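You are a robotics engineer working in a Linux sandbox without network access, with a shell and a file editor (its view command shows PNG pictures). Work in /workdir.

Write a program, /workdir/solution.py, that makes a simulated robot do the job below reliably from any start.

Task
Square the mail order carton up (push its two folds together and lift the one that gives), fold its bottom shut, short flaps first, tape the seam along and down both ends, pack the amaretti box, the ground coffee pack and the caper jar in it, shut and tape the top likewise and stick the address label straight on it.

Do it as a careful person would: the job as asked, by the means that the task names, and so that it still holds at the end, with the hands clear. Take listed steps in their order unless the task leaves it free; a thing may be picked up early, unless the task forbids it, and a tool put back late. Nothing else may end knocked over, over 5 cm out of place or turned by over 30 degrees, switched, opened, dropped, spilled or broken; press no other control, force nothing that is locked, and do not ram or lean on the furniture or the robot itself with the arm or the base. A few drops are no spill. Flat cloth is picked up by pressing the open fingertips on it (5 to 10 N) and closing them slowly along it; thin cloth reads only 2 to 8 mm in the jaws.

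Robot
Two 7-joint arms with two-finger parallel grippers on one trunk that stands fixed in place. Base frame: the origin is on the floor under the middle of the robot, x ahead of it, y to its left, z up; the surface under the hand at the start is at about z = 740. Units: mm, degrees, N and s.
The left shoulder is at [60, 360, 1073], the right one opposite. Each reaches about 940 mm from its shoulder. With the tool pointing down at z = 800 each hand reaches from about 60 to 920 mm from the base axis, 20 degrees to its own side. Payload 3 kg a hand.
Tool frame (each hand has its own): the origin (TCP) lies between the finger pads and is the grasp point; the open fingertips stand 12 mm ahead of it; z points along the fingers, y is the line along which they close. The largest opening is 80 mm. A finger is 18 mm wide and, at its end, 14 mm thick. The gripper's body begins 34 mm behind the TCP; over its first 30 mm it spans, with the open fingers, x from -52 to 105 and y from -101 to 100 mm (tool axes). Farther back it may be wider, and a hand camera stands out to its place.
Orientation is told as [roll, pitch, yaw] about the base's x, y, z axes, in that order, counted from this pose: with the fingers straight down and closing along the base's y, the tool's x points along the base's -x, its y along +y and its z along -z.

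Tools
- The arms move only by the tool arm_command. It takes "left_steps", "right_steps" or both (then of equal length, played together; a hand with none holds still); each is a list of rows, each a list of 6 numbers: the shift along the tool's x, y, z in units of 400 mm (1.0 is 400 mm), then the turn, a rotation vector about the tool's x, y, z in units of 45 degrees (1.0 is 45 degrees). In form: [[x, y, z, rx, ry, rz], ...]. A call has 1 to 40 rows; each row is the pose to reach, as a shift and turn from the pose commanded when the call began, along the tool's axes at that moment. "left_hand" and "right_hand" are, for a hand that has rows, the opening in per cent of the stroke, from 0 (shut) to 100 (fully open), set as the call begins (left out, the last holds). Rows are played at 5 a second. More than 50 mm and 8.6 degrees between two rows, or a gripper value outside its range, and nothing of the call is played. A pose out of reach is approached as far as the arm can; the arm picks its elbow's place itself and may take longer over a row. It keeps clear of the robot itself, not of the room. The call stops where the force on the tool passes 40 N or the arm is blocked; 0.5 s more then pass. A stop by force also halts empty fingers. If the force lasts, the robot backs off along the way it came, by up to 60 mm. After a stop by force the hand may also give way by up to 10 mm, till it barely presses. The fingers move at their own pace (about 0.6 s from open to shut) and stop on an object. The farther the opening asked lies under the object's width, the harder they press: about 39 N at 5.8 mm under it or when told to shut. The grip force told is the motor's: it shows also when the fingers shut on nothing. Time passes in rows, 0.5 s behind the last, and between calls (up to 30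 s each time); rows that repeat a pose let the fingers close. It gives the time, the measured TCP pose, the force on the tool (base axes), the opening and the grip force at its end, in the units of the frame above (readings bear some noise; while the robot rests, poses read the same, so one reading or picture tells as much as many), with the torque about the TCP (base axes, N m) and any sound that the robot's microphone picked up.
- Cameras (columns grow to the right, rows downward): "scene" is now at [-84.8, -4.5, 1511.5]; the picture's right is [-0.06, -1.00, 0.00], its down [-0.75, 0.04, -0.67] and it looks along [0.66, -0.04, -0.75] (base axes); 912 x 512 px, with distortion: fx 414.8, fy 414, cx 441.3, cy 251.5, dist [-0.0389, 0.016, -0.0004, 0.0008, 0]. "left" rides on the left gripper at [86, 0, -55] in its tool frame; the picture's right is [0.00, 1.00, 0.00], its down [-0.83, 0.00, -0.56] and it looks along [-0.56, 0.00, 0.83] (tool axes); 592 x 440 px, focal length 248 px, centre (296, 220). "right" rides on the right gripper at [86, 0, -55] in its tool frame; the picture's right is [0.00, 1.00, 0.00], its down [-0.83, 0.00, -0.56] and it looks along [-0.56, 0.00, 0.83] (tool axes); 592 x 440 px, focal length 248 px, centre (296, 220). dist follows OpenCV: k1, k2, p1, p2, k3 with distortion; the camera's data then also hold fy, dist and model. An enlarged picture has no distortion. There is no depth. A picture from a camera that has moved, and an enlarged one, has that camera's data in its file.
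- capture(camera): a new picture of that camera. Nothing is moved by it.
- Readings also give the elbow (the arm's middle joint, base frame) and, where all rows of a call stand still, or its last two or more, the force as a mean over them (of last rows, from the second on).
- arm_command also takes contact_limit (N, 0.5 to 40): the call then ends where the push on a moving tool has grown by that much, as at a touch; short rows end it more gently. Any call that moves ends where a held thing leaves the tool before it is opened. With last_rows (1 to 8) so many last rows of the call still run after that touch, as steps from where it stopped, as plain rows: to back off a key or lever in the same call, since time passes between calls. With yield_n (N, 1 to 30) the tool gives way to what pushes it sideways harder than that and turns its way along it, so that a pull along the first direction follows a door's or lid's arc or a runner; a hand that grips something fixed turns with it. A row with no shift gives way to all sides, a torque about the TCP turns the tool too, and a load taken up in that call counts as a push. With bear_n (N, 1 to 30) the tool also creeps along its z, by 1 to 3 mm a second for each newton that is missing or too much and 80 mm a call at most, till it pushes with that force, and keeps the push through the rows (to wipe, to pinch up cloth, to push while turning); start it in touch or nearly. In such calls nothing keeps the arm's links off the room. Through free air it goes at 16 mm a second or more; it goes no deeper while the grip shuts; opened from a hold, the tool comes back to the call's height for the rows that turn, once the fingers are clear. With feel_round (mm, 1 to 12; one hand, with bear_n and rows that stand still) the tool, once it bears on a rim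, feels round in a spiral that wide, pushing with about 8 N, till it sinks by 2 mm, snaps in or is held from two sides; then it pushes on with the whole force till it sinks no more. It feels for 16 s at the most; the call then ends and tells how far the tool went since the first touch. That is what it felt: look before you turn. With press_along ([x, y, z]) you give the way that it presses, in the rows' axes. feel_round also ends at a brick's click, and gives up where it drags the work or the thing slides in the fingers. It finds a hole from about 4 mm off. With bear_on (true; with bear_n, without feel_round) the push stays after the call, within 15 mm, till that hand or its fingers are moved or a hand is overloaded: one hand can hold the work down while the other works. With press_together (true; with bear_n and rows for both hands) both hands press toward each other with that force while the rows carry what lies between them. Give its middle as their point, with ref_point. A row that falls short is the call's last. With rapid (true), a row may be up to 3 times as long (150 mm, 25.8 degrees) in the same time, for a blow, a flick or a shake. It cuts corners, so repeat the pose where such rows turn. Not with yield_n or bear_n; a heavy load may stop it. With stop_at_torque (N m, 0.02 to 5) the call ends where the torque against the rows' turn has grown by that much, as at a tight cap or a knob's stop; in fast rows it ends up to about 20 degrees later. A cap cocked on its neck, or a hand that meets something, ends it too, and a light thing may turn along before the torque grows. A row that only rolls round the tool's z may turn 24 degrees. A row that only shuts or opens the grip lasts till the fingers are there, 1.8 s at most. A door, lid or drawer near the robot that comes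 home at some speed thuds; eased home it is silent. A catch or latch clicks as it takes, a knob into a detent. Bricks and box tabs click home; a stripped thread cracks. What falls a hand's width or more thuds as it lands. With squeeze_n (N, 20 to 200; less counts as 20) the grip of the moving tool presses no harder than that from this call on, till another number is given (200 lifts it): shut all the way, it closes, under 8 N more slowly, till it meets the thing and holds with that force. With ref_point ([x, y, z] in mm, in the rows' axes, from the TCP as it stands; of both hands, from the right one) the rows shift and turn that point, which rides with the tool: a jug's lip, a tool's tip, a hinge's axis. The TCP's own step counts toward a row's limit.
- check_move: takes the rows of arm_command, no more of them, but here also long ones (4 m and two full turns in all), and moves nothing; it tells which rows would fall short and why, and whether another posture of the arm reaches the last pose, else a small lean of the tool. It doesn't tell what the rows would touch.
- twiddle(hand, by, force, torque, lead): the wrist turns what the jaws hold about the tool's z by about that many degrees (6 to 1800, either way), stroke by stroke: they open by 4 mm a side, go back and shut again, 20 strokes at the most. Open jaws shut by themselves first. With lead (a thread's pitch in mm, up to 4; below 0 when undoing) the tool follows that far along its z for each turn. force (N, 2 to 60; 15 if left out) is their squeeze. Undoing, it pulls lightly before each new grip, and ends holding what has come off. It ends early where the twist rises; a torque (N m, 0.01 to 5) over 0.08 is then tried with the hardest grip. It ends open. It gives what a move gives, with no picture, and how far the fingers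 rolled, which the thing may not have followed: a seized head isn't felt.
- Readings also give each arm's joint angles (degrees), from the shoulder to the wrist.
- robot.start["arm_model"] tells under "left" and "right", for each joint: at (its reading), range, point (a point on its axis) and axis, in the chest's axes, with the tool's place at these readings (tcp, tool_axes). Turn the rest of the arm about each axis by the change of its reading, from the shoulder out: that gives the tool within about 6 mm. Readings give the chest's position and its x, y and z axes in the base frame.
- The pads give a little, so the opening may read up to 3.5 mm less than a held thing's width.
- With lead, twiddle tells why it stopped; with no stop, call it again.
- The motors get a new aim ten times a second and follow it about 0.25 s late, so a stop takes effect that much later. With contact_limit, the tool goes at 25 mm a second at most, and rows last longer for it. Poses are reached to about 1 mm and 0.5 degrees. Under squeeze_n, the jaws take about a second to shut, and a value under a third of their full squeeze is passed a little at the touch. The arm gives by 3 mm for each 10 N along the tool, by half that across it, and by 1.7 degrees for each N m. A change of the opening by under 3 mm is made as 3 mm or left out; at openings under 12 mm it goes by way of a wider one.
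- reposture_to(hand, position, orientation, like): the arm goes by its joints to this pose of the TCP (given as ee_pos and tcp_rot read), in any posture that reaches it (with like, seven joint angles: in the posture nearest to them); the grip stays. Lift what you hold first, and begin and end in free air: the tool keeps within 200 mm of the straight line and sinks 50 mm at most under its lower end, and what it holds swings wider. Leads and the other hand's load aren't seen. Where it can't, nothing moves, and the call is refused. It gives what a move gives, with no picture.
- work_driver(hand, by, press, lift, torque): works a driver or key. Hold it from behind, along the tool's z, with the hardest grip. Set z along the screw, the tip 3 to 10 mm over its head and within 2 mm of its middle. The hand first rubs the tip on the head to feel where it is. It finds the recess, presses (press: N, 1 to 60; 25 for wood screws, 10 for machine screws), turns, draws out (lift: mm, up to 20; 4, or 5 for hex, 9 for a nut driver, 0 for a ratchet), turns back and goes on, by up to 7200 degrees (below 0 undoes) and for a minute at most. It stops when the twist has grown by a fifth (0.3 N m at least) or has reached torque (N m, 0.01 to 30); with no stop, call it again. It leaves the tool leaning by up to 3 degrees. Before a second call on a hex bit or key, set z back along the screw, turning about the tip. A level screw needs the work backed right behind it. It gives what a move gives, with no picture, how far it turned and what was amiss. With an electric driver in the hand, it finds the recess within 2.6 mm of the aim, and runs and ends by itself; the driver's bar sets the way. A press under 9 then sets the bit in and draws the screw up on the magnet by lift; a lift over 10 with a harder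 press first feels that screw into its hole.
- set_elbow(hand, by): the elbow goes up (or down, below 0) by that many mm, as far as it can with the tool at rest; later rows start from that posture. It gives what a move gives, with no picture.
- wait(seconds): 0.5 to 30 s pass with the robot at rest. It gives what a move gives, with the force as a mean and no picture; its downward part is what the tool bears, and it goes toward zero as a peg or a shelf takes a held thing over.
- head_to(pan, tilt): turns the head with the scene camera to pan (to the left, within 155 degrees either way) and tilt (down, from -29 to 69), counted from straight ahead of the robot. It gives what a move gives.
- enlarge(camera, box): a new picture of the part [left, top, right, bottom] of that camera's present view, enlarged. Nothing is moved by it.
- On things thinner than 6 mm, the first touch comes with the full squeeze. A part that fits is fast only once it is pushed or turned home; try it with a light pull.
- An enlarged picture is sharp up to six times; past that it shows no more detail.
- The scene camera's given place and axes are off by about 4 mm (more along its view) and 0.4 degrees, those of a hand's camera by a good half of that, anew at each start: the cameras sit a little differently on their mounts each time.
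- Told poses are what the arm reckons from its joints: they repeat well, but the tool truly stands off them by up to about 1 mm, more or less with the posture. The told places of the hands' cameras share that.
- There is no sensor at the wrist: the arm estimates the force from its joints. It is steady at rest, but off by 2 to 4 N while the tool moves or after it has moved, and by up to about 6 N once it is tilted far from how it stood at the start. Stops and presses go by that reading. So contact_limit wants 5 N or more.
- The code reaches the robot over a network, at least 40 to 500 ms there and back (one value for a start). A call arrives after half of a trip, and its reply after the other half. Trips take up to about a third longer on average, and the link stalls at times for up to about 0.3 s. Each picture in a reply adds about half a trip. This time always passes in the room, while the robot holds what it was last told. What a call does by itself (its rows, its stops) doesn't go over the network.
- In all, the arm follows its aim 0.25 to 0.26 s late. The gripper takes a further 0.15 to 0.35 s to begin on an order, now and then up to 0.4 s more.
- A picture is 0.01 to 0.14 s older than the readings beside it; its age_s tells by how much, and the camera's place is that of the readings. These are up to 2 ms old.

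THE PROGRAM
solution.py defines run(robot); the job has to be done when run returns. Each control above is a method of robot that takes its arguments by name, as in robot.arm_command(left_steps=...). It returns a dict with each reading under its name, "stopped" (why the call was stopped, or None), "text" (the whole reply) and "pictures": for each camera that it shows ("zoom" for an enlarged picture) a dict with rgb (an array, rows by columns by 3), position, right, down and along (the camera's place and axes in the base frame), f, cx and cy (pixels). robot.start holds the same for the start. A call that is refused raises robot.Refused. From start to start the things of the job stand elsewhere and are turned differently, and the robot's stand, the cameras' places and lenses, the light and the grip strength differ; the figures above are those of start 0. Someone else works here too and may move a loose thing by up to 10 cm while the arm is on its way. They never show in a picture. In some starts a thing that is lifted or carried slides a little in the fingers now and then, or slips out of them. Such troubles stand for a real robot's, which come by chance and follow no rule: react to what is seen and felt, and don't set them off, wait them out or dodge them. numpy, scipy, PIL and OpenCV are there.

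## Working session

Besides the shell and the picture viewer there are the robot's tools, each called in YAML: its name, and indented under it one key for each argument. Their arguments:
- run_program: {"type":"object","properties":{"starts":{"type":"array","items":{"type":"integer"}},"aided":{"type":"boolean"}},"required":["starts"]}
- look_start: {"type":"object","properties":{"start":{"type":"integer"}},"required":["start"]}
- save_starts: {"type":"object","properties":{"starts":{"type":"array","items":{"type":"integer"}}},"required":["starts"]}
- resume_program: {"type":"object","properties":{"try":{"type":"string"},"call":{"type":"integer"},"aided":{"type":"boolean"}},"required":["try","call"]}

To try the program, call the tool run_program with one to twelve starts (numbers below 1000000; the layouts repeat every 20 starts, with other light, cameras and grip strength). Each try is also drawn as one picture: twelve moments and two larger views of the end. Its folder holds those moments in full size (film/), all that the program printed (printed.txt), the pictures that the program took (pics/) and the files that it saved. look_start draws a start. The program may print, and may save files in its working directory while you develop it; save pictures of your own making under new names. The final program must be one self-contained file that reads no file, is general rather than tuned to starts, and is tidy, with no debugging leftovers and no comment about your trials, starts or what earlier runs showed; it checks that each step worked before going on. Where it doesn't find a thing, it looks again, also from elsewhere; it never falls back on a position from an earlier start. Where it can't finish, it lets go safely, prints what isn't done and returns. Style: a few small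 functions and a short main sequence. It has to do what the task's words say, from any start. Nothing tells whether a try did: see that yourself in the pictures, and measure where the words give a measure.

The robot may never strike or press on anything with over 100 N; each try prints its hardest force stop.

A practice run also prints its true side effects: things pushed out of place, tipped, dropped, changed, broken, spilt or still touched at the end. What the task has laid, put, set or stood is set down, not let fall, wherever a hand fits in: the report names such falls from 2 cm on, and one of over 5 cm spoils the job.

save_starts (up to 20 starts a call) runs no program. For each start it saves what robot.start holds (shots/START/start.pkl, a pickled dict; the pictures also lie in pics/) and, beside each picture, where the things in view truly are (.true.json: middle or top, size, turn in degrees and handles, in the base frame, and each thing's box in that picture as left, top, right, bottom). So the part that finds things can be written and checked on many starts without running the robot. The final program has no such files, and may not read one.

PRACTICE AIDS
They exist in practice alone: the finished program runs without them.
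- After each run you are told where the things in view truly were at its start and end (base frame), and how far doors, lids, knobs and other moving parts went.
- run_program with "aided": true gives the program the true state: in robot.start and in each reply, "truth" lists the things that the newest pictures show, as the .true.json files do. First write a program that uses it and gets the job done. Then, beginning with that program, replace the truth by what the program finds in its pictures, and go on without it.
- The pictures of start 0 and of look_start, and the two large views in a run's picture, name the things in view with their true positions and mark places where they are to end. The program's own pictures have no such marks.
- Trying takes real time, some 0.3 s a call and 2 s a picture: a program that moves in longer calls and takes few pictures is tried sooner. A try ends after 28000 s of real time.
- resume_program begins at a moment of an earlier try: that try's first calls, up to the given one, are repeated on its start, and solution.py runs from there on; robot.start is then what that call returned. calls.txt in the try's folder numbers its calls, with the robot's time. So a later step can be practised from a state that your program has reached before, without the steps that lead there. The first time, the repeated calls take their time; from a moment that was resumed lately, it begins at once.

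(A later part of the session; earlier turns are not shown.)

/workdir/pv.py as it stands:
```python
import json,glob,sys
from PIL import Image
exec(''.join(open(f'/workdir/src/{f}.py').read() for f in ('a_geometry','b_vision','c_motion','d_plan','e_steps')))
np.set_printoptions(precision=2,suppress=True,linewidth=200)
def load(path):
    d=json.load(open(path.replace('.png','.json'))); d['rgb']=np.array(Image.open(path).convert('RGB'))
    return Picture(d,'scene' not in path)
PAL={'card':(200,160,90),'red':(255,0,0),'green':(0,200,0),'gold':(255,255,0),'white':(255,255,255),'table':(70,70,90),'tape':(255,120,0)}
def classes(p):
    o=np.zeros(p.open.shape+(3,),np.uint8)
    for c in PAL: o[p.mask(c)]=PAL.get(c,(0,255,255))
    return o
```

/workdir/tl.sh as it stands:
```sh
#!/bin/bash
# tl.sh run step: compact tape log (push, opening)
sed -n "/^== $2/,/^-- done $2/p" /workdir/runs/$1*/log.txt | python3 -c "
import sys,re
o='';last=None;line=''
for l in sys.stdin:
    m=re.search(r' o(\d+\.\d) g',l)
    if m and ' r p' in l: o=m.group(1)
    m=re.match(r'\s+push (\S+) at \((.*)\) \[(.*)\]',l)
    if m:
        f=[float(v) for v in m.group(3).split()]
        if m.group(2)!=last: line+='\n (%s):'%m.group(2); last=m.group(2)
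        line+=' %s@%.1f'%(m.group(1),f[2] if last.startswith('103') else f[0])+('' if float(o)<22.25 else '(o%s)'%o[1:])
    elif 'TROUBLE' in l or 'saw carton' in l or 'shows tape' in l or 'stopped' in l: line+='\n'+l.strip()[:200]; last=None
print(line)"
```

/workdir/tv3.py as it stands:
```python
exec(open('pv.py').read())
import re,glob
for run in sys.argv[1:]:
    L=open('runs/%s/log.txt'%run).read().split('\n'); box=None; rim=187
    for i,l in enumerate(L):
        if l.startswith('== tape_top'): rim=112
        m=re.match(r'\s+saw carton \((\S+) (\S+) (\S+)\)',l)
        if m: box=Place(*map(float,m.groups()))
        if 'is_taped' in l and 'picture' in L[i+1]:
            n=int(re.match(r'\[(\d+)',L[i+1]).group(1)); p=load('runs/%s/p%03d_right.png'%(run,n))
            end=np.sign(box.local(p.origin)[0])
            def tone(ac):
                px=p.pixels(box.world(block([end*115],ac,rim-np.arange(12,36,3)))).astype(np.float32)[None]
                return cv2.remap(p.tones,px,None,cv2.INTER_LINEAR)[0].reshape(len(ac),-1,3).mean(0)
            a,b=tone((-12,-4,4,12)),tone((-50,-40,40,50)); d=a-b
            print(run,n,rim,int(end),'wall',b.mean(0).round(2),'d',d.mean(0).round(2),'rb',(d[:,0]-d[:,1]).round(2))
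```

```bash
cd /workdir; ./tl.sh 069_start10 tape_bottom | cut -c1-170 | head -34; python3 tv3.py 069_start10
```

```text
saw carton (529.2 -180.2 19.2) [ 87.6 103.8  49.5]  match 0.93
 (116, -48, 0): -1.5@15.5 -1.5@14.0 -1.6@12.5 -1.8@11.0 -1.7@9.5 -1.9@8.0 -1.4@6.5 -0.8@5.0 1.4@3.5 2.0@2.0 3.0@0.6 3.5@-0.0
 (116, -40, 0): 3.6@-0.3
 (116, -31, 0): 4.1@-0.6
 (116, -22, 0): 3.7@-0.6
 (116, -13, 0): 4.3@-0.8
 (103, 10, 10): -3.9@10.5 -4.3@9.0 -4.4@7.5 -4.3@6.0 -3.4@4.5 -3.5@3.0 -3.6@1.5 -3.8@0.0 -1.5@-1.5 3.9@-3.0 4.1@-3.0 4.1@-3.0 4.1@-3.0
 (97, 10, 10): 2.9@-0.8
 (91, 10, 10): 1.9@-0.8
 (85, 10, 10): 7.2@-0.8
 (-122, -9, 50): 2.3@-18.3 2.7@-16.8 2.4@-15.3 2.5@-13.8 2.4@-12.3 2.2@-10.8 2.6@-9.3 2.1@-7.8 1.8@-6.3 3.2@-4.8 5.5@-3.3 6.2@-1.8 6.1@-0.6 6.8@0.7
 (-122, -17, 50): 7.6@1.5
 (-122, -25, 50): 6.9@1.8
 (-122, -33, 50): 8.3@2.5
 (-122, -41, 50): 7.1@2.5
 (-122, -49, 50): 7.5@3.1
saw carton (528.0 -177.2 20.4) [86.4 91.6 80.5]  match 0.95
shows tape 1.00 (82)
shows tape 1.00 (82)
shows tape 0.40 (33)
!! TROUBLE <run_path>.Trouble: the tape does not cover the seam and both ends
saw carton (529.0 -177.0 20.2) [ 87.2 109.2  80.6]  match 0.95
 (116, -48, 0): -0.9@15.5 -0.9@14.0 -0.6@12.5 -1.2@11.0 -1.0@9.5 -1.1@8.0 -0.8@6.5 0.2@5.0 2.3@3.5 3.2@2.0 3.8@1.0 3.8@0.3
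 (116, -40, 0): 4.3@-0.3
 (116, -31, 0): 4.5@-0.6
 (116, -22, 0): 3.7@-0.7
 (116, -13, 0): 4.8@-1.4
 (103, 10, 10): -5.1@10.5 -4.9@9.0 -4.6@7.5 -4.9@6.0 -5.0@4.5 -4.4@3.0 -4.5@1.5 -4.6@0.0 -4.4@-1.5 -1.3@-3.0 3.0@-4.3 3.4@-4.3 3.4@-4.3 3.3@-4.3
 (97, 10, 10): 3.0@-1.4
 (91, 10, 10): 10.0@-1.4
 (85, 10, 10): 11.9@-1.4
 (-122, -9, 50): 2.5@-18.9 2.5@-17.4 2.5@-15.9 2.6@-14.4 2.0@-12.9 2.1@-11.4 2.4@-9.9 2.3@-8.4 2.4@-6.9 3.3@-5.4 4.7@-3.9 6.6@-2.4 7.1@-1.4 6.9@-0.8
 (-122, -17, 50): 6.0@-0.1
069_start10 203 187 -1 wall [ 0.19 -0.29  0.28] d [ 0.22 -0.58 -0.15] rb [0.81 0.8  0.79 0.79 0.8  0.8  0.8  0.81]
069_start10 205 187 1 wall [ 0.26 -0.48 -0.51] d [0.07 0.1  0.1 ] rb [-0.01 -0.01 -0.02 -0.03 -0.04 -0.04 -0.03 -0.03]
069_start10 312 187 -1 wall [ 0.18 -0.28  0.32] d [ 0.23 -0.59 -0.17] rb [0.83 0.83 0.82 0.82 0.82 0.82 0.81 0.8 ]
069_start10 314 187 1 wall [ 0.26 -0.49 -0.54] d [0.07 0.12 0.11] rb [ 0.01 -0.02 -0.06 -0.08 -0.1  -0.09 -0.06 -0.04]
069_start10 421 187 -1 wall [ 0.17 -0.27  0.33] d [ 0.23 -0.59 -0.19] rb [0.81 0.83 0.85 0.84 0.82 0.8  0.8  0.79]
069_start10 423 187 1 wall [ 0.26 -0.46 -0.51] d [0.05 0.11 0.14] rb [-0.01 -0.01 -0.05 -0.07 -0.09 -0.1  -0.08 -0.06]
```

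```bash
cd /workdir; ls; wc -l src/*.py
```

```text
__pycache__
chk.py
chk2.py
chk3.py
cls.py
cstat.py
dev.py
ed.py
geo.py
kin.py
last.sh
lay.py
lays.py
lg.sh
lib0.py
main.py
mk.sh
mont.py
pic.py
pics
pv.py
runs
shots
solution.py
src
src_054
src_055
src_057
src_062
src_065
start0
t1.py
t2.py
t3.py
t4.py
t5.py
t6.py
tab.py
tclear.py
tdraw.py
tl.sh
tplan.py
tv1.py
tv2.py
tv3.py
v
  159 src/a_geometry.py
  185 src/b_vision.py
  127 src/c_motion.py
  209 src/d_plan.py
  627 src/e_steps.py
   28 src/f_main.py
 1335 total
```

```bash
cd /workdir; cat src/a_geometry.py src/b_vision.py
```

```text
"""Sets up a mail order carton, packs it, tapes it and labels it. Lengths are in mm, angles in degrees."""
from contextlib import contextmanager, suppress
from dataclasses import dataclass

import cv2
import numpy as np
from scipy.spatial.transform import Rotation

X, Y, Z = np.eye(3)
LEFT, RIGHT = "left", "right"
SIDE = {LEFT: 1, RIGHT: -1}
DOWN = np.diag([-1.0, 1.0, -1.0])  # tool axes with the fingers down, closing along y
TABLE = 740
TIP = 12  # from the TCP to the fingertips

# The carton: half its length and width between the creases, its walls' and flaps' height.
LENGTH, WIDTH, WALL, FLAP = 112, 76.5, 112, 75
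GOODS = {  # colour, size, and the opening to ask for a grip that leaves no dent
    "amaretti box": ("red", (100, 52, 50), 47.5),
    "ground coffee pack": ("green", (90, 48, 45), 41),
    "caper jar": ("gold", (52, 52, 60), 34),
}


class Trouble(Exception):
    """A step did not go as it should."""


class OutOfReach(Trouble):
    """An arm fell short of its aim."""


def require(condition, complaint):
    if not condition:
        raise Trouble(complaint)


# ---------------------------------------------------------------- geometry

def sin(angle):
    return np.sin(np.radians(angle))


def cos(angle):
    return np.cos(np.radians(angle))


def wrap(angle, period=360, around=0):
    return (angle - around + period / 2) % period - period / 2 + around


def turn(axis, angle):
    return Rotation.from_rotvec(np.multiply(axis, angle), degrees=True).as_matrix()


def rotvec(matrix):
    return Rotation.from_matrix(matrix).as_rotvec(degrees=True)


def distance(a, b):
    return np.linalg.norm(np.subtract(a, b), axis=-1)


@dataclass(frozen=True)
class Place:
    """A point of the table and a heading; its own coordinates are along, across (to the left) and up."""
    x: float
    y: float
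    yaw: float = 0.0

    @property
    def xy(self):
        return np.array([self.x, self.y])

    @property
    def axes(self):
        c, s = cos(self.yaw), sin(self.yaw)
        return np.array([[c, -s, 0], [s, c, 0], [0, 0, 1]])

    def world(self, points):
        return np.asarray(points) @ self.axes.T + (self.x, self.y, TABLE)

    def local(self, points):
        return (np.asarray(points) - (self.x, self.y, TABLE)) @ self.axes

    def moved(self, along=0, across=0, yaw=0):
        return Place(*self.world((along, across, 0))[:2], self.yaw + yaw)

    def pose(self, along, across, up, yaw=0, roll=0, pitch=0):
        """The tool pose here: fingers down, turned by yaw, then leaned about this place's own axes."""
        return self.world((along, across, up)), self.axes @ turn(Y, pitch) @ turn(X, roll) @ turn(Z, yaw) @ DOWN


def between(a, b, count):
    return [Place(*values) for values in np.linspace((a.x, a.y, a.yaw), (b.x, b.y, b.yaw), count)]


def offset(pose, shift=(0, 0, 0), tool=(0, 0, 0)):
    """The pose shifted along the base's axes and along its own."""
    return pose[0] + shift + pose[1] @ tool, pose[1]


def block(along, across, up):
    """The points of a lattice; with two values each, the corners of a block."""
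    return np.array([(a, b, c) for a in along for b in across for c in up], float)


def disc(radius, up, along=0, across=0):
    return np.array([(along + radius * cos(a), across + radius * sin(a), z) for a in range(0, 360, 15) for z in up])


def patch(along, across):
    """Points spread over a rectangle."""
    return block(*(np.linspace(a, b, int((b - a) / 12) + 2) for a, b in (along, across)), [0])


def gap(points, place, along, across):
    """How far the nearest of the points lies outside a rectangle of that place (below 0: inside)."""
    low, high = np.transpose([along, across])
    out = np.abs(place.local(points)[:, :2] - (low + high) / 2) - (high - low) / 2
    return (np.linalg.norm(np.maximum(out, 0), axis=1) + np.minimum(out.max(axis=1), 0)).min()


# ---------------------------------------------------------------- shapes, each a list of convex parts

def carton_shape(shear, short=0, long=0, upright=False):
    """The standing carton, its upper flaps folded in by these angles; upright: on its shut bottom."""
    base, lower = (2, 90) if upright else (FLAP, 0)
    slant = np.array([cos(shear), sin(shear), 0])
    parts = []
    for side in (1, -1):
        end = side * LENGTH * X, (WIDTH - 1) * slant, side * np.cross(slant, Z), short, 4
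        flank = side * WIDTH * slant, (LENGTH - 1) * X, side * Y, long, 0
        for middle, half, out, upper, sunk in (end, flank):
            corners = middle + block((-1, 1), (-1.7, 1.7), [0]) @ (half, out, Z)
            sheets = [(base, WALL * Z)] + [(level, FLAP * (way * cos(fold) * Z - sin(fold) * out))
                                           for level, way, fold in ((base + sunk, -1, lower), (base + WALL - sunk, 1, upper))]
            parts += [np.r_[corners, corners + extent] + level * Z for level, extent in sheets]
    return parts


def lying_shape(shear):
    """The carton on its front wall; the bottom flaps point across, the left fold lies ahead."""
    rest = np.array([0, -FLAP - WALL / 2, WIDTH * sin(shear) + 3.5])
    return [part @ turn(X, 90) + rest for part in carton_shape(shear)]


def good_shape(name):
    length, width, height = GOODS[name][1]
    if name == "caper jar":
        return [disc(19.5, (height - 9, height))]  # its lid
    return [block((-length / 2, length / 2), (-width / 2, width / 2), (0, height))]


def label_shape(up):
    return [block((-57, 57), (-38, 38), [up])]


GUN_SHAPE = [disc(35, [56], 36.5, 10), block((-153, -22), (-27.5, -7.5), (9, 37))]  # its red hub and handle


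# ---------------------------------------------------------------- vision

ANY = (-9, 9)
CARD, TAPE = ((0.08, 0.29), (-0.52, -0.15), ANY), ((0.27, 0.7), (-9, -0.52), ANY)
COLOURS = {  # ranges of log(red/green), log(blue/green) and log(brightness), each against the table's grey
    "card": [CARD],
    "tape": [TAPE],
    "carton": [CARD, TAPE],
    "red": [((0.55, 9), (-0.45, 9), ANY), ((0.2, 9), (-0.07, 9), (0, 9))],  # plain, and under glare
    "green": [((-9, -0.13), (-0.6, 0.1), ANY)],
    "gold": [((0.08, 0.36), (-9, -0.52), ANY)],
    "white": [((-0.12, 0.12), (-0.2, 0.15), (0.72, 9))],
    "table": [((-0.08, 0.08), (-0.1, 0.1), (-0.7, 0.6))],
}
FINGER_ROW = 280  # in a hand's picture, the fingers show below this row


class Picture:
    """A camera's picture with its colour cast taken out."""

    def __init__(self, data, on_hand):
        self.origin = np.array(data["position"], float)
        self.axes = np.array([data["right"], data["down"], data["along"]], float)
        self.lens = np.array([[data["f"], 0, data["cx"]], [0, data.get("fy") or data["f"], data["cy"]], [0, 0, 1]])
        rgb = np.ascontiguousarray(data["rgb"][:, :, :3])
        if data.get("dist") is not None:
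            rgb = cv2.undistort(rgb, self.lens, np.array(data["dist"], float))
        red, green, blue = np.moveaxis(np.log(cv2.GaussianBlur(rgb.astype(np.float32), (0, 0), 0.8) + 4), 2, 0)
        tones = np.dstack([red - green, blue - green, green])
        samples = tones[::4, ::4].reshape(-1, 3)
        samples = samples[(samples[:, 2] > 3.3) & (samples[:, 2] < 4.8)]
        grey = np.array([0.05, -0.05, 4.2])
        for radius in (0.2, 0.12, 0.08, 0.05):
            near = samples[distance(samples[:, :2], grey[:2]) < radius]
            grey = np.median(near, axis=0) if len(near) else grey
        self.tones = tones - grey
        self.open = np.ones(green.shape, bool)
        self.open[FINGER_ROW:] = not on_hand
        self.print_size = 7 if on_hand else 3

    def mask(self, colour):
        return np.any([cv2.inRange(self.tones, *np.transpose(ranges).astype(float)) for ranges in COLOURS[colour]], axis=0)

    def carton_mask(self, filled):
        """Card and tape; filled: with the goods or the label that they enclose."""
        mask = self.mask("carton").astype(np.uint8)
        outlines = cv2.findContours(cv2.medianBlur(mask, 3), cv2.RETR_EXTERNAL, cv2.CHAIN_APPROX_SIMPLE)[0]
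        return (cv2.drawContours(mask, outlines, -1, 1, cv2.FILLED) if filled else mask) > 0

    def pixels(self, points):
        seen = (points - self.origin) @ self.axes.T @ self.lens.T
        return seen[:, :2] / np.maximum(seen[:, 2:], 20)

    def tones_at(self, points):
        return cv2.remap(self.tones, self.pixels(points).astype(np.float32)[None], None, cv2.INTER_NEAREST)[0]

    def shows(self, colour, points):
        """Tells for each of these points whether the picture has the colour there."""
        pixels = self.pixels(points).astype(np.float32)[None]
        return cv2.remap(self.mask(colour).astype(np.uint8), pixels, None, cv2.INTER_NEAREST)[0] > 0

    def points(self, pixels, up):
        """Where these pixels lie, if that is so high over the table."""
        rays = np.c_[pixels, np.ones(len(pixels))] @ np.linalg.inv(self.lens).T @ self.axes
        return self.origin + rays * ((TABLE + up - self.origin[2]) / np.minimum(rays[:, 2:], -0.05))

    def draw(self, parts, place):
        canvas = np.zeros(self.open.shape, np.uint8)
        for part in parts:
            corners = np.round(self.pixels(place.world(part)) * 16).astype(np.int32)
            cv2.fillConvexPoly(canvas, cv2.convexHull(corners), 1, shift=4)
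        return canvas

    def blobs(self, colour):
        """The convex outlines of the patches of a colour, largest first. Pale print counts with a patch."""
        mask = self.mask(colour).astype(np.uint8)
        if colour in ("red", "green"):
            reach = np.ones((self.print_size,) * 2)
            mask |= cv2.dilate(cv2.medianBlur(mask, 3), reach) & (self.tones[:, :, 2] > 0.6) & ~self.mask("card")
            mask = cv2.morphologyEx(mask, cv2.MORPH_CLOSE, reach)
        mask = cv2.medianBlur(mask, 3)
        outlines = cv2.findContours(mask, cv2.RETR_EXTERNAL, cv2.CHAIN_APPROX_NONE)[0]
        return sorted((cv2.convexHull(o)[:, 0] for o in outlines if len(o) > 12), key=cv2.contourArea, reverse=True)

    def footprint(self, outline, up):
        """The place, length and width of the least rectangle round an outline at that height."""
        (x, y), (length, width), yaw = cv2.minAreaRect(self.points(outline, up)[:, :2].astype(np.float32))
        if width > length:
            length, width, yaw = width, length, yaw + 90
        return Place(x, y, wrap(yaw, 180)), length, width

    def filled(self, outlines):
        canvas = np.zeros(self.open.shape, np.uint8)
        for outline in outlines:
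            cv2.fillConvexPoly(canvas, outline, 1)
        return canvas > 0

    def fit(self, mask, shape, place, angles=(), step=8.0):
        """Shifts, turns and folds shape(*angles) till it covers the mask best. Gives place, angles and the match."""
        gain = cv2.GaussianBlur(np.where(mask, 1, -1).astype(np.float32), (0, 0), 1.5) * self.open

        def drawn(values):
            return self.draw(shape(*values[3:]), Place(*values[:3]))

        def score(values):
            return gain[drawn(values) > 0].sum()

        values = np.array([place.x, place.y, place.yaw, *angles], float)
        best = score(values)
        moves = np.diag([1, 1] + [0.6] * (len(values) - 2))
        while step > 0.2:
            before = best
            for move in (*moves, *-moves):
                while (trial := score(values + step * move)) > best:
                    values, best = values + step * move, trial
            step = step if best > before else step / 2
        inside = drawn(values)
        near = (cv2.dilate(inside, np.ones((15, 15))) > 0) & self.open
        match = (mask & (inside > 0))[near].sum() / max((mask | (inside > 0))[near].sum(), 1)
        return Place(*values[:3]), values[3:], match


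def find_block(picture, colour, parts, wanted):
    """The place of a one-coloured convex thing, among the patches that wanted(place) accepts; or None."""
    found = []
    low, high = parts[0].min(axis=0), parts[0].max(axis=0)
    for outline in picture.blobs(colour):
        place, length, width = picture.footprint(outline, (low[2] + high[2]) / 2)
        if wanted(place) and 0.7 < length / (high - low)[0] < 1.9 and 0.7 < width / (high - low)[1] < 2.6:
            mask = picture.filled([outline])
            found += [picture.fit(mask, lambda: parts, place.moved(yaw=yaw)) for yaw in (0, 60, -60)]
    place, _, match = max(found, key=lambda fit: fit[2], default=(None, None, 0))
    return Place(place.x, place.y, wrap(place.yaw, 180)) if match > 0.72 else None


def find_good(picture, name, wanted):
    return find_block(picture, GOODS[name][0], good_shape(name), wanted)


def find_label(picture, wanted, up=75):
    return find_block(picture, "white", label_shape(up), wanted)


def find_gun(picture, wanted):
    found = []
    outlines = [o for o in picture.blobs("red") if wanted(picture.footprint(o, 30)[0])]
    for outline in outlines:
        hub, length, width = picture.footprint(outline, 56)
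        if 42 < width and length < 95:
            for yaw in range(-180, 180, 30):
                guess = Place(hub.x, hub.y, yaw).moved(-37, -10)
                found.append(picture.fit(picture.filled(outlines), lambda: GUN_SHAPE, guess))
    place, _, match = max(found, key=lambda fit: fit[2], default=(None, None, 0))
    return Place(place.x, place.y, wrap(place.yaw)) if match > 0.72 else None


def find_flat_carton(picture, wanted):
    for outline in picture.blobs("card"):
        place, length, width = picture.footprint(outline, 8)
        if wanted(place) and abs(length - 375) < 50 and abs(width - 262) < 50:
            place = Place(place.x, place.y, wrap(place.yaw, 180, 80))
            place, _, match = picture.fit(picture.mask("card"), lambda: lying_shape(2), place)
            if match > 0.8:
                return place
    return None


def find_table(picture):
    """The x of the table's front edge, the y of its left one, and points along the foot of the leaflet behind."""
    xs, ys = np.arange(200, 1200, 4), np.arange(-700, 700, 4)
    pixels = picture.pixels(block(xs, ys, [TABLE])).astype(np.float32).reshape(len(xs), len(ys), 2)

    def plan(colour):
        mask = cv2.remap(picture.mask(colour).astype(np.uint8), pixels, None, cv2.INTER_NEAREST)
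        return cv2.morphologyEx(mask, cv2.MORPH_OPEN, np.ones((5, 5)))

    _, patches, sizes, _ = cv2.connectedComponentsWithStats(plan("table"))
    top = patches == 1 + sizes[1:, cv2.CC_STAT_AREA].argmax()
    front = np.median(xs[top[:, abs(ys) < 300].argmax(axis=0)]) + 10
    left = np.median(ys[::-1][top[abs(xs - front - 200) < 150, ::-1].argmax(axis=1)]) - 10
    paper = plan("white") * (xs > front + 340)[:, None]
    paper[-1] = 1
    return front, left, np.c_[xs[paper.argmax(axis=0)], ys, np.full(len(ys), TABLE)][(ys < 0)][::4]
```

```bash
cd /workdir; cat src/c_motion.py src/d_plan.py
```

```text
# ---------------------------------------------------------------- motion

HOME = {LEFT: (np.array([450, 420, 1100]), DOWN), RIGHT: (np.array([450, -560, 1100]), DOWN)}
EASY_POSTURE = [0, -20, 0, 135, 0, 65, 10]  # joint angles with the elbow up
MID_YAW = {LEFT: -65, RIGHT: 55}  # the middle of each wrist's range


def coordinates(hand, pose):
    """A pose as position, lean and yaw; going straight between these keeps the wrist in its range."""
    position, axes = pose
    hinge = np.cross(-Z, axes[:, 2])
    lean = hinge / max(np.linalg.norm(hinge), 1e-9) * np.degrees(np.arccos(np.clip(-axes[2, 2], -1, 1)))
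    return np.r_[position, lean, wrap(rotvec(turn(lean, -1) @ axes @ DOWN)[2], 360, MID_YAW[hand])]


class Robot:
    """The robot's controls, in terms of tool poses (position, axes) in the base frame."""

    def __init__(self, controls):
        self.controls, self.state = controls, controls.start
        self.aim = {hand: self.pose(hand) for hand in SIDE}
        self.camera_error = {hand: np.zeros(3) for hand in SIDE}  # in tool axes

    def call(self, control, **arguments):
        try:
            self.state = {**self.state, **getattr(self.controls, control)(**arguments)}
        except self.controls.Refused as refusal:
            raise Trouble(f"{control} was refused: {refusal}") from refusal

    def read(self, hand, reading):
        return np.array(self.state[f"{hand}_{reading}"], float)

    def pose(self, hand):
        turned = Rotation.from_euler("xyz", self.read(hand, "tcp_rot"), degrees=True).as_matrix()
        return self.read(hand, "ee_pos"), turned @ DOWN

    def force(self, hand):
        self.call("wait", seconds=0.5)
        return self.read(hand, "ft_force")

    def holds(self, hand):
        return self.read(hand, "finger_force") > 2 and self.read(hand, "opening") > 15

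    def picture(self, camera):
        picture = Picture(self.controls.capture(camera=camera)["pictures"][camera], camera in SIDE)
        if camera in SIDE:
            picture.origin -= self.aim[camera][1] @ self.camera_error[camera]
        return picture

    def play(self, paths, step=45, grip=None, **options):
        """Takes the hands through their poses together, in rows of that step. Tells if a touch ended it."""
        legs = np.array([[coordinates(hand, pose) for pose in (self.aim[hand], *path)] for hand, path in paths.items()])
        rows = []
        for start, end in zip(legs.swapaxes(0, 1), legs.swapaxes(0, 1)[1:]):
            swing = distance(start[:, 3:6], end[:, 3:6]) + abs(start[:, 6] - end[:, 6])
            count = max(distance(start[:, :3], end[:, :3]).max() / step, swing.max() / np.clip(step / 2, 3, 8), 0.5)
            rows += list(np.linspace(start, end, int(np.ceil(count)) + 1)[1:])
        if grip is not None:
            options.update({hand + "_hand": min(grip / 0.8, 100) for hand in paths})
        for first in range(0, len(rows), 40):
            for index, hand in enumerate(paths):
                position, axes = self.aim[hand]
                poses = [(row[index, :3], turn(row[index, 3:6], 1) @ turn(Z, row[index, 6]) @ DOWN)
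                         for row in rows[first:first + 40]]
                options[hand + "_steps"] = [np.r_[(p - position) @ axes / 400, rotvec(axes.T @ a) / 45].tolist()
                                            for p, a in poses]
                self.aim[hand] = poses[-1]
            self.call("arm_command", **options)
            short = max(self.settle(hand) for hand in paths)
            if self.state["stopped"]:
                require("contact_limit" in options, f"the arm was stopped: {self.state['stopped']}")
                return True
            if short > 15 and "bear_n" not in options:
                raise OutOfReach("a pose is out of reach")
        return False

    def settle(self, hand):
        """Takes the reached pose for the aim where the arm fell short of it, and tells by how much."""
        position, axes = self.pose(hand)
        shift, swing = distance(position, self.aim[hand][0]), np.linalg.norm(rotvec(axes.T @ self.aim[hand][1]))
        force, torque = (np.linalg.norm(self.read(hand, "ft_" + load)) for load in ("force", "torque"))
        if self.state["stopped"] or shift > 2.5 + 0.35 * force or swing > 2 + 2 * torque:
            self.aim[hand] = position, axes
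            return shift + swing
        return 0

    def move(self, hand, *poses, **options):
        return self.play({hand: poses}, **options)

    def shift(self, hand, by, **options):
        return self.move(hand, offset(self.aim[hand], by), **options)

    def both(self, pose_of, *waypoints, **options):
        return self.play({hand: [pose_of(hand, *point) for point in waypoints] for hand in SIDE}, **options)

    def grip(self, opening, *hands, **options):
        """Sets the opening and tells the narrowest one reached."""
        self.play({hand: [self.aim[hand]] * 8 for hand in hands}, grip=opening, **options)
        return min(self.read(hand, "opening") for hand in hands)

    def rest(self, *hands):
        """Lifts the hands and takes them aside. An arm that falls short, or ends twisted, goes by its joints."""
        lifted = {hand: offset(self.aim[hand], max(0, 1060 - self.aim[hand][0][2]) * Z) for hand in hands}
        with suppress(OutOfReach):
            self.play({hand: [lifted[hand], HOME[hand]] for hand in hands})
        for hand in hands:
            if distance(self.aim[hand][0], HOME[hand][0]) > 10 or max(abs(self.read(hand, "joint angles")[[2, 4]])) > 30:
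                self.call("reposture_to", hand=hand, position=HOME[hand][0].tolist(), orientation=[0, 0, 0], like=EASY_POSTURE)
                self.aim[hand] = self.pose(hand)

    def let_go(self):
        """Opens both hands a little, draws them back along their fingers and takes them aside."""
        for hand in SIDE:
            with suppress(Trouble):
                self.grip(self.read(hand, "opening") + 12, hand)
                self.move(hand, offset(self.aim[hand], 15 * Z, -45 * Z), step=10)
        for hand in SIDE:
            with suppress(Trouble):
                self.rest(hand)


def from_side(place, hand, along, out, up, lean):
    """The pose with the fingertips that far out on the hand's own side, spread lengthwise, leaning in from there."""
    side = SIDE[hand]
    return offset(place.pose(along, side * out, up, yaw=-90 * side, roll=-lean * side), tool=-TIP * Z)


# ---------------------------------------------------------------- where things are, and where to work

SHOULDER = {LEFT: (60, 360), RIGHT: (60, -360)}
REACH = 775  # from the shoulder, with the fingers down
CARRY = 230  # the TCP's height over the table with goods in the hand


@dataclass
class Bench:
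    """What is known of the table and the things on it."""
    front: float
    left: float
    leaflet: np.ndarray
    carton: Place
    gun: Place
    label: Place
    goods: dict
    spot: Place = None  # where the carton is closed
    dropped_gun: Place = None  # where the gun slipped out of the hand
    upright: bool = False  # it stands on its taped bottom

    @property
    def rim(self):
        """The height of the upper flaps' creases."""
        return WALL if self.upright else FLAP + WALL

    def feeder_points(self):
        return self.label.world(np.r_[patch((-42, 85), (-60, 60)), patch((-57, -42), (-38, 38))])

    def gun_points(self):
        parts = disc(54, [0], 36, 10), patch((-153, -22), (-28, -6)), patch((90, 153), (-62, -15))
        return self.gun.world(np.concatenate(parts))

    def low_points(self, without):
        """The feeder and the other goods."""
        others = [good_points(name, place) for name, place in self.goods.items() if name != without]
        return np.concatenate([self.feeder_points(), *others])


def good_points(name, place):
    length, width, _ = GOODS[name][1]
    if name == "caper jar":
        return place.world(disc(width / 2, [0]))
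    return place.world(patch((-length / 2, length / 2), (-width / 2, width / 2)))


def spare_reach(hand, place, along=0, across=0):
    return REACH - distance(place.world((along, across, 0))[:2], SHOULDER[hand])


def within_reach(hand, place, up):
    """The place itself, or the nearest one that the hand can get over at that height."""
    way, limit = place.xy - SHOULDER[hand], np.sqrt((REACH - 56) ** 2 - (up - 100) ** 2) + 75
    return Place(*(SHOULDER[hand] + way * min(1, limit / np.linalg.norm(way))), place.yaw)


def search(finder, what, robot, hand, near, up):
    """Finds a thing with a hand's camera: from over where it should be, then from round about."""
    for along, across in ((0, 0), (-90, 0), (0, 110), (0, -110), (60, 0)):
        with suppress(OutOfReach):
            robot.move(hand, within_reach(hand, near.moved(along, across), up).pose(0, 0, up))
            if (found := finder(robot.picture(hand))) is not None:
                return found
    raise Trouble(f"the {what} is not to be seen")


def within(place, radius):
    return lambda other: distance(other.xy, place.xy) < radius


def sight_flat_carton(robot, near, yaw=0):
    def finder(picture):
        return find_flat_carton(picture, within(near, 200))
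    return search(finder, "flat carton", robot, RIGHT, Place(near.x, near.y, yaw).moved(-10), 370)


def calibrate(robot, near):
    """Sights the flat carton from opposite sides: half the difference is the error of the right hand's camera."""
    first = sight_flat_carton(robot, near)
    second = sight_flat_carton(robot, first, yaw=180)
    error = np.r_[first.xy - second.xy, 0] / 2
    require(np.linalg.norm(error) < 10, "the flat carton has been moved")
    robot.camera_error[RIGHT] += error @ DOWN
    return Place(*(first.xy - error[:2]), first.yaw)


def sight_shape(robot, bench, shape, angles, up):
    """Fits shape(*angles) to the carton from that high over it. Keeps its place and gives the angles."""
    def finder(picture):
        place, fitted, match = picture.fit(picture.carton_mask(bench.upright), shape, bench.carton, angles, step=16)
        return (place, fitted) if match > 0.76 else None
    bench.carton, fitted = search(finder, "carton", robot, RIGHT, Place(bench.carton.x - 20, bench.carton.y), up)
    return fitted


def sight_carton(robot, bench, shear=90, short=0, long=0):
    """Measures the standing carton, starting from these angles of its walls and upper flaps."""
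    def shape(*angles):
        return carton_shape(*angles, bench.upright)
    return sight_shape(robot, bench, shape, (shear, short, long), bench.rim + 285)


def survey(robot):
    """Looks the table over with the head's camera, whose aim is checked by a hand's."""
    for pan, tilt in ((-10, 48), (-20, 42), (5, 42)):
        robot.rest(LEFT, RIGHT)
        robot.call("head_to", pan=pan, tilt=tilt)
        picture = robot.picture("scene")
        front, left, _ = find_table(picture)

        def on_table(place):
            return front < place.x < front + 620 and -1000 < place.y < left

        rough = find_flat_carton(picture, on_table)
        if rough is None:
            continue
        carton = calibrate(robot, rough)
        rays = [place.world(8 * Z) - picture.origin for place in (rough, carton)]
        error = np.cross(*rays) / np.prod(np.linalg.norm(rays, axis=1))
        picture.axes = picture.axes @ Rotation.from_rotvec(error).as_matrix().T
        goods = {name: find_good(picture, name, lambda place: on_table(place) and place.y > carton.y) for name in GOODS}
        gun = find_gun(picture, lambda place: on_table(place) and place.y < carton.y)
        label = find_label(picture, on_table)
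        if None not in (gun, label, *goods.values()):
            return Bench(*find_table(picture), carton, gun, label, goods)
    raise Trouble("not all the things of the job are to be seen")


def choose_spot(bench):
    """A place for the carton with room round it, that both arms and the tape gun can work."""
    feeder, gun = bench.feeder_points(), bench.gun_points()

    def merit(spot):
        room = min(spare_reach(LEFT, spot, 53, 15), spare_reach(LEFT, spot, 0, -43),
                   558 - spare_reach(RIGHT, spot, -332, -195), spare_reach(RIGHT, spot, 189) + 25,  # to work both ends
                   spot.x - bench.front - 90,
                   gap(bench.leaflet, spot, (-165, 165), (-120, 120)),
                   gap(feeder, spot, (-115, 115), (-215, 215)), gap(feeder, spot, (0, 190), (-40, 40)),
                   gap(gun, spot, (-100, 100), (-190, 190)))
        return min(room, 12) - 0.04 * distance(spot.xy, (555, -170))

    return max((Place(x, y, np.clip((640 - x) / 6, 0, 18)) for x in range(480, 660, 5) for y in range(-260, -40, 5)), key=merit)


def opening_zones(start, flat):
    """The rectangles that the flat carton slides through, and that the hands need at its folds."""
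    slide = [(place, (-188, 188), (-134, 134)) for place in between(start, flat, 5)[1:]]
    hands = [(flat, sorted((side * 185, side * out)), (-half, half))
             for side in (1, -1) for out, half in ((245, 103), (322, 15))]
    return slide + hands


def choose_flat_place(bench, tolerance):
    """Where the flat carton has room to be opened and stood up; its own place if that is nearly as good."""
    start = bench.carton
    fixed = np.concatenate([bench.feeder_points(), bench.gun_points(), bench.leaflet])

    def merit(flat):
        room = min(spare_reach(LEFT, flat, 205) + 20, spare_reach(LEFT, flat) + 75, spare_reach(LEFT, flat, 0, 111) + 20,
                   flat.x - bench.front - 80, flat.x - 505, 3 * (35 - abs(flat.yaw - 87)))
        if room > -10:
            room = min(room, *(gap(fixed, *zone) for zone in opening_zones(start, flat)))
        return min(room, 25) - 0.01 * distance(flat.xy, (570, -215)) - 0.1 * abs(flat.yaw - 90)

    places = (Place(x, y, yaw) for x in range(510, 680, 15) for y in range(-345, -60, 15) for yaw in range(60, 116, 5))
    best = max(places, key=merit)
    return start if merit(start) > min(merit(best) - tolerance, 10) else best


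def grasp_room(bench, name, grasp, boxed):
    """The room for a hand at this grasp; boxed: with the open carton at its spot."""
    half = GOODS[name][1][1] / 2 + 33
    room = gap(bench.low_points(name), grasp, (-9, 9), (-half, half))
    if boxed:
        carton = bench.spot.world(patch((-118, 118), (-143, 143)))
        room = min(room, gap(carton, grasp, (-20, 20), (-101, 101)), gap(carton, grasp, (-110, 54), (-16, 16)))
    return room


def choose_grasp(bench, name, hand, boxed=False):
    """The best place for the hand over one of the goods, and the room it has."""
    place, is_round, boxed = bench.goods[name], name == "caper jar", boxed or bench.upright
    yaws = [yaw for yaw in place.yaw + np.arange(-360, 361, 15 if is_round else 180) if -200 < SIDE[hand] * yaw < 45]
    shifts = [0] if boxed or is_round else range(-36, 37, 6)
    best = max((Place(*place.moved(shift).xy, yaw) for shift in shifts for yaw in yaws),
               key=lambda grasp: min(grasp_room(bench, name, grasp, boxed), 15)
               - 0.15 * distance(grasp.xy, place.xy) - 0.01 * abs(SIDE[hand] * grasp.yaw + 45))
    return best, grasp_room(bench, name, best, boxed)


def choose_hand(place):
    return LEFT if spare_reach(LEFT, place) > min(spare_reach(RIGHT, place), -5) else RIGHT


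def choose_parking(bench, name, hand, zones):
    """A free place for one of the goods, out of these zones."""
    others = bench.low_points(name)

    def merit(place):
        own = good_points(name, place)
        room = min(spare_reach(LEFT, place) - 40, spare_reach(hand, place) + 15,
                   place.x - bench.front - 60, bench.left - place.y - 60,
                   grasp_room(bench, name, place, True), gap(others, place, (-70, 70), (-70, 70)),
                   gap(bench.leaflet, place, (-130, 130), (-130, 130)), *(gap(own, *zone) for zone in zones))
        return min(room, 25) - 0.02 * distance(place.xy, bench.goods[name].xy)

    return max((Place(x, y, yaw) for x in range(400, 800, 30) for y in range(40, 420, 30) for yaw in (0, -90)), key=merit)
```

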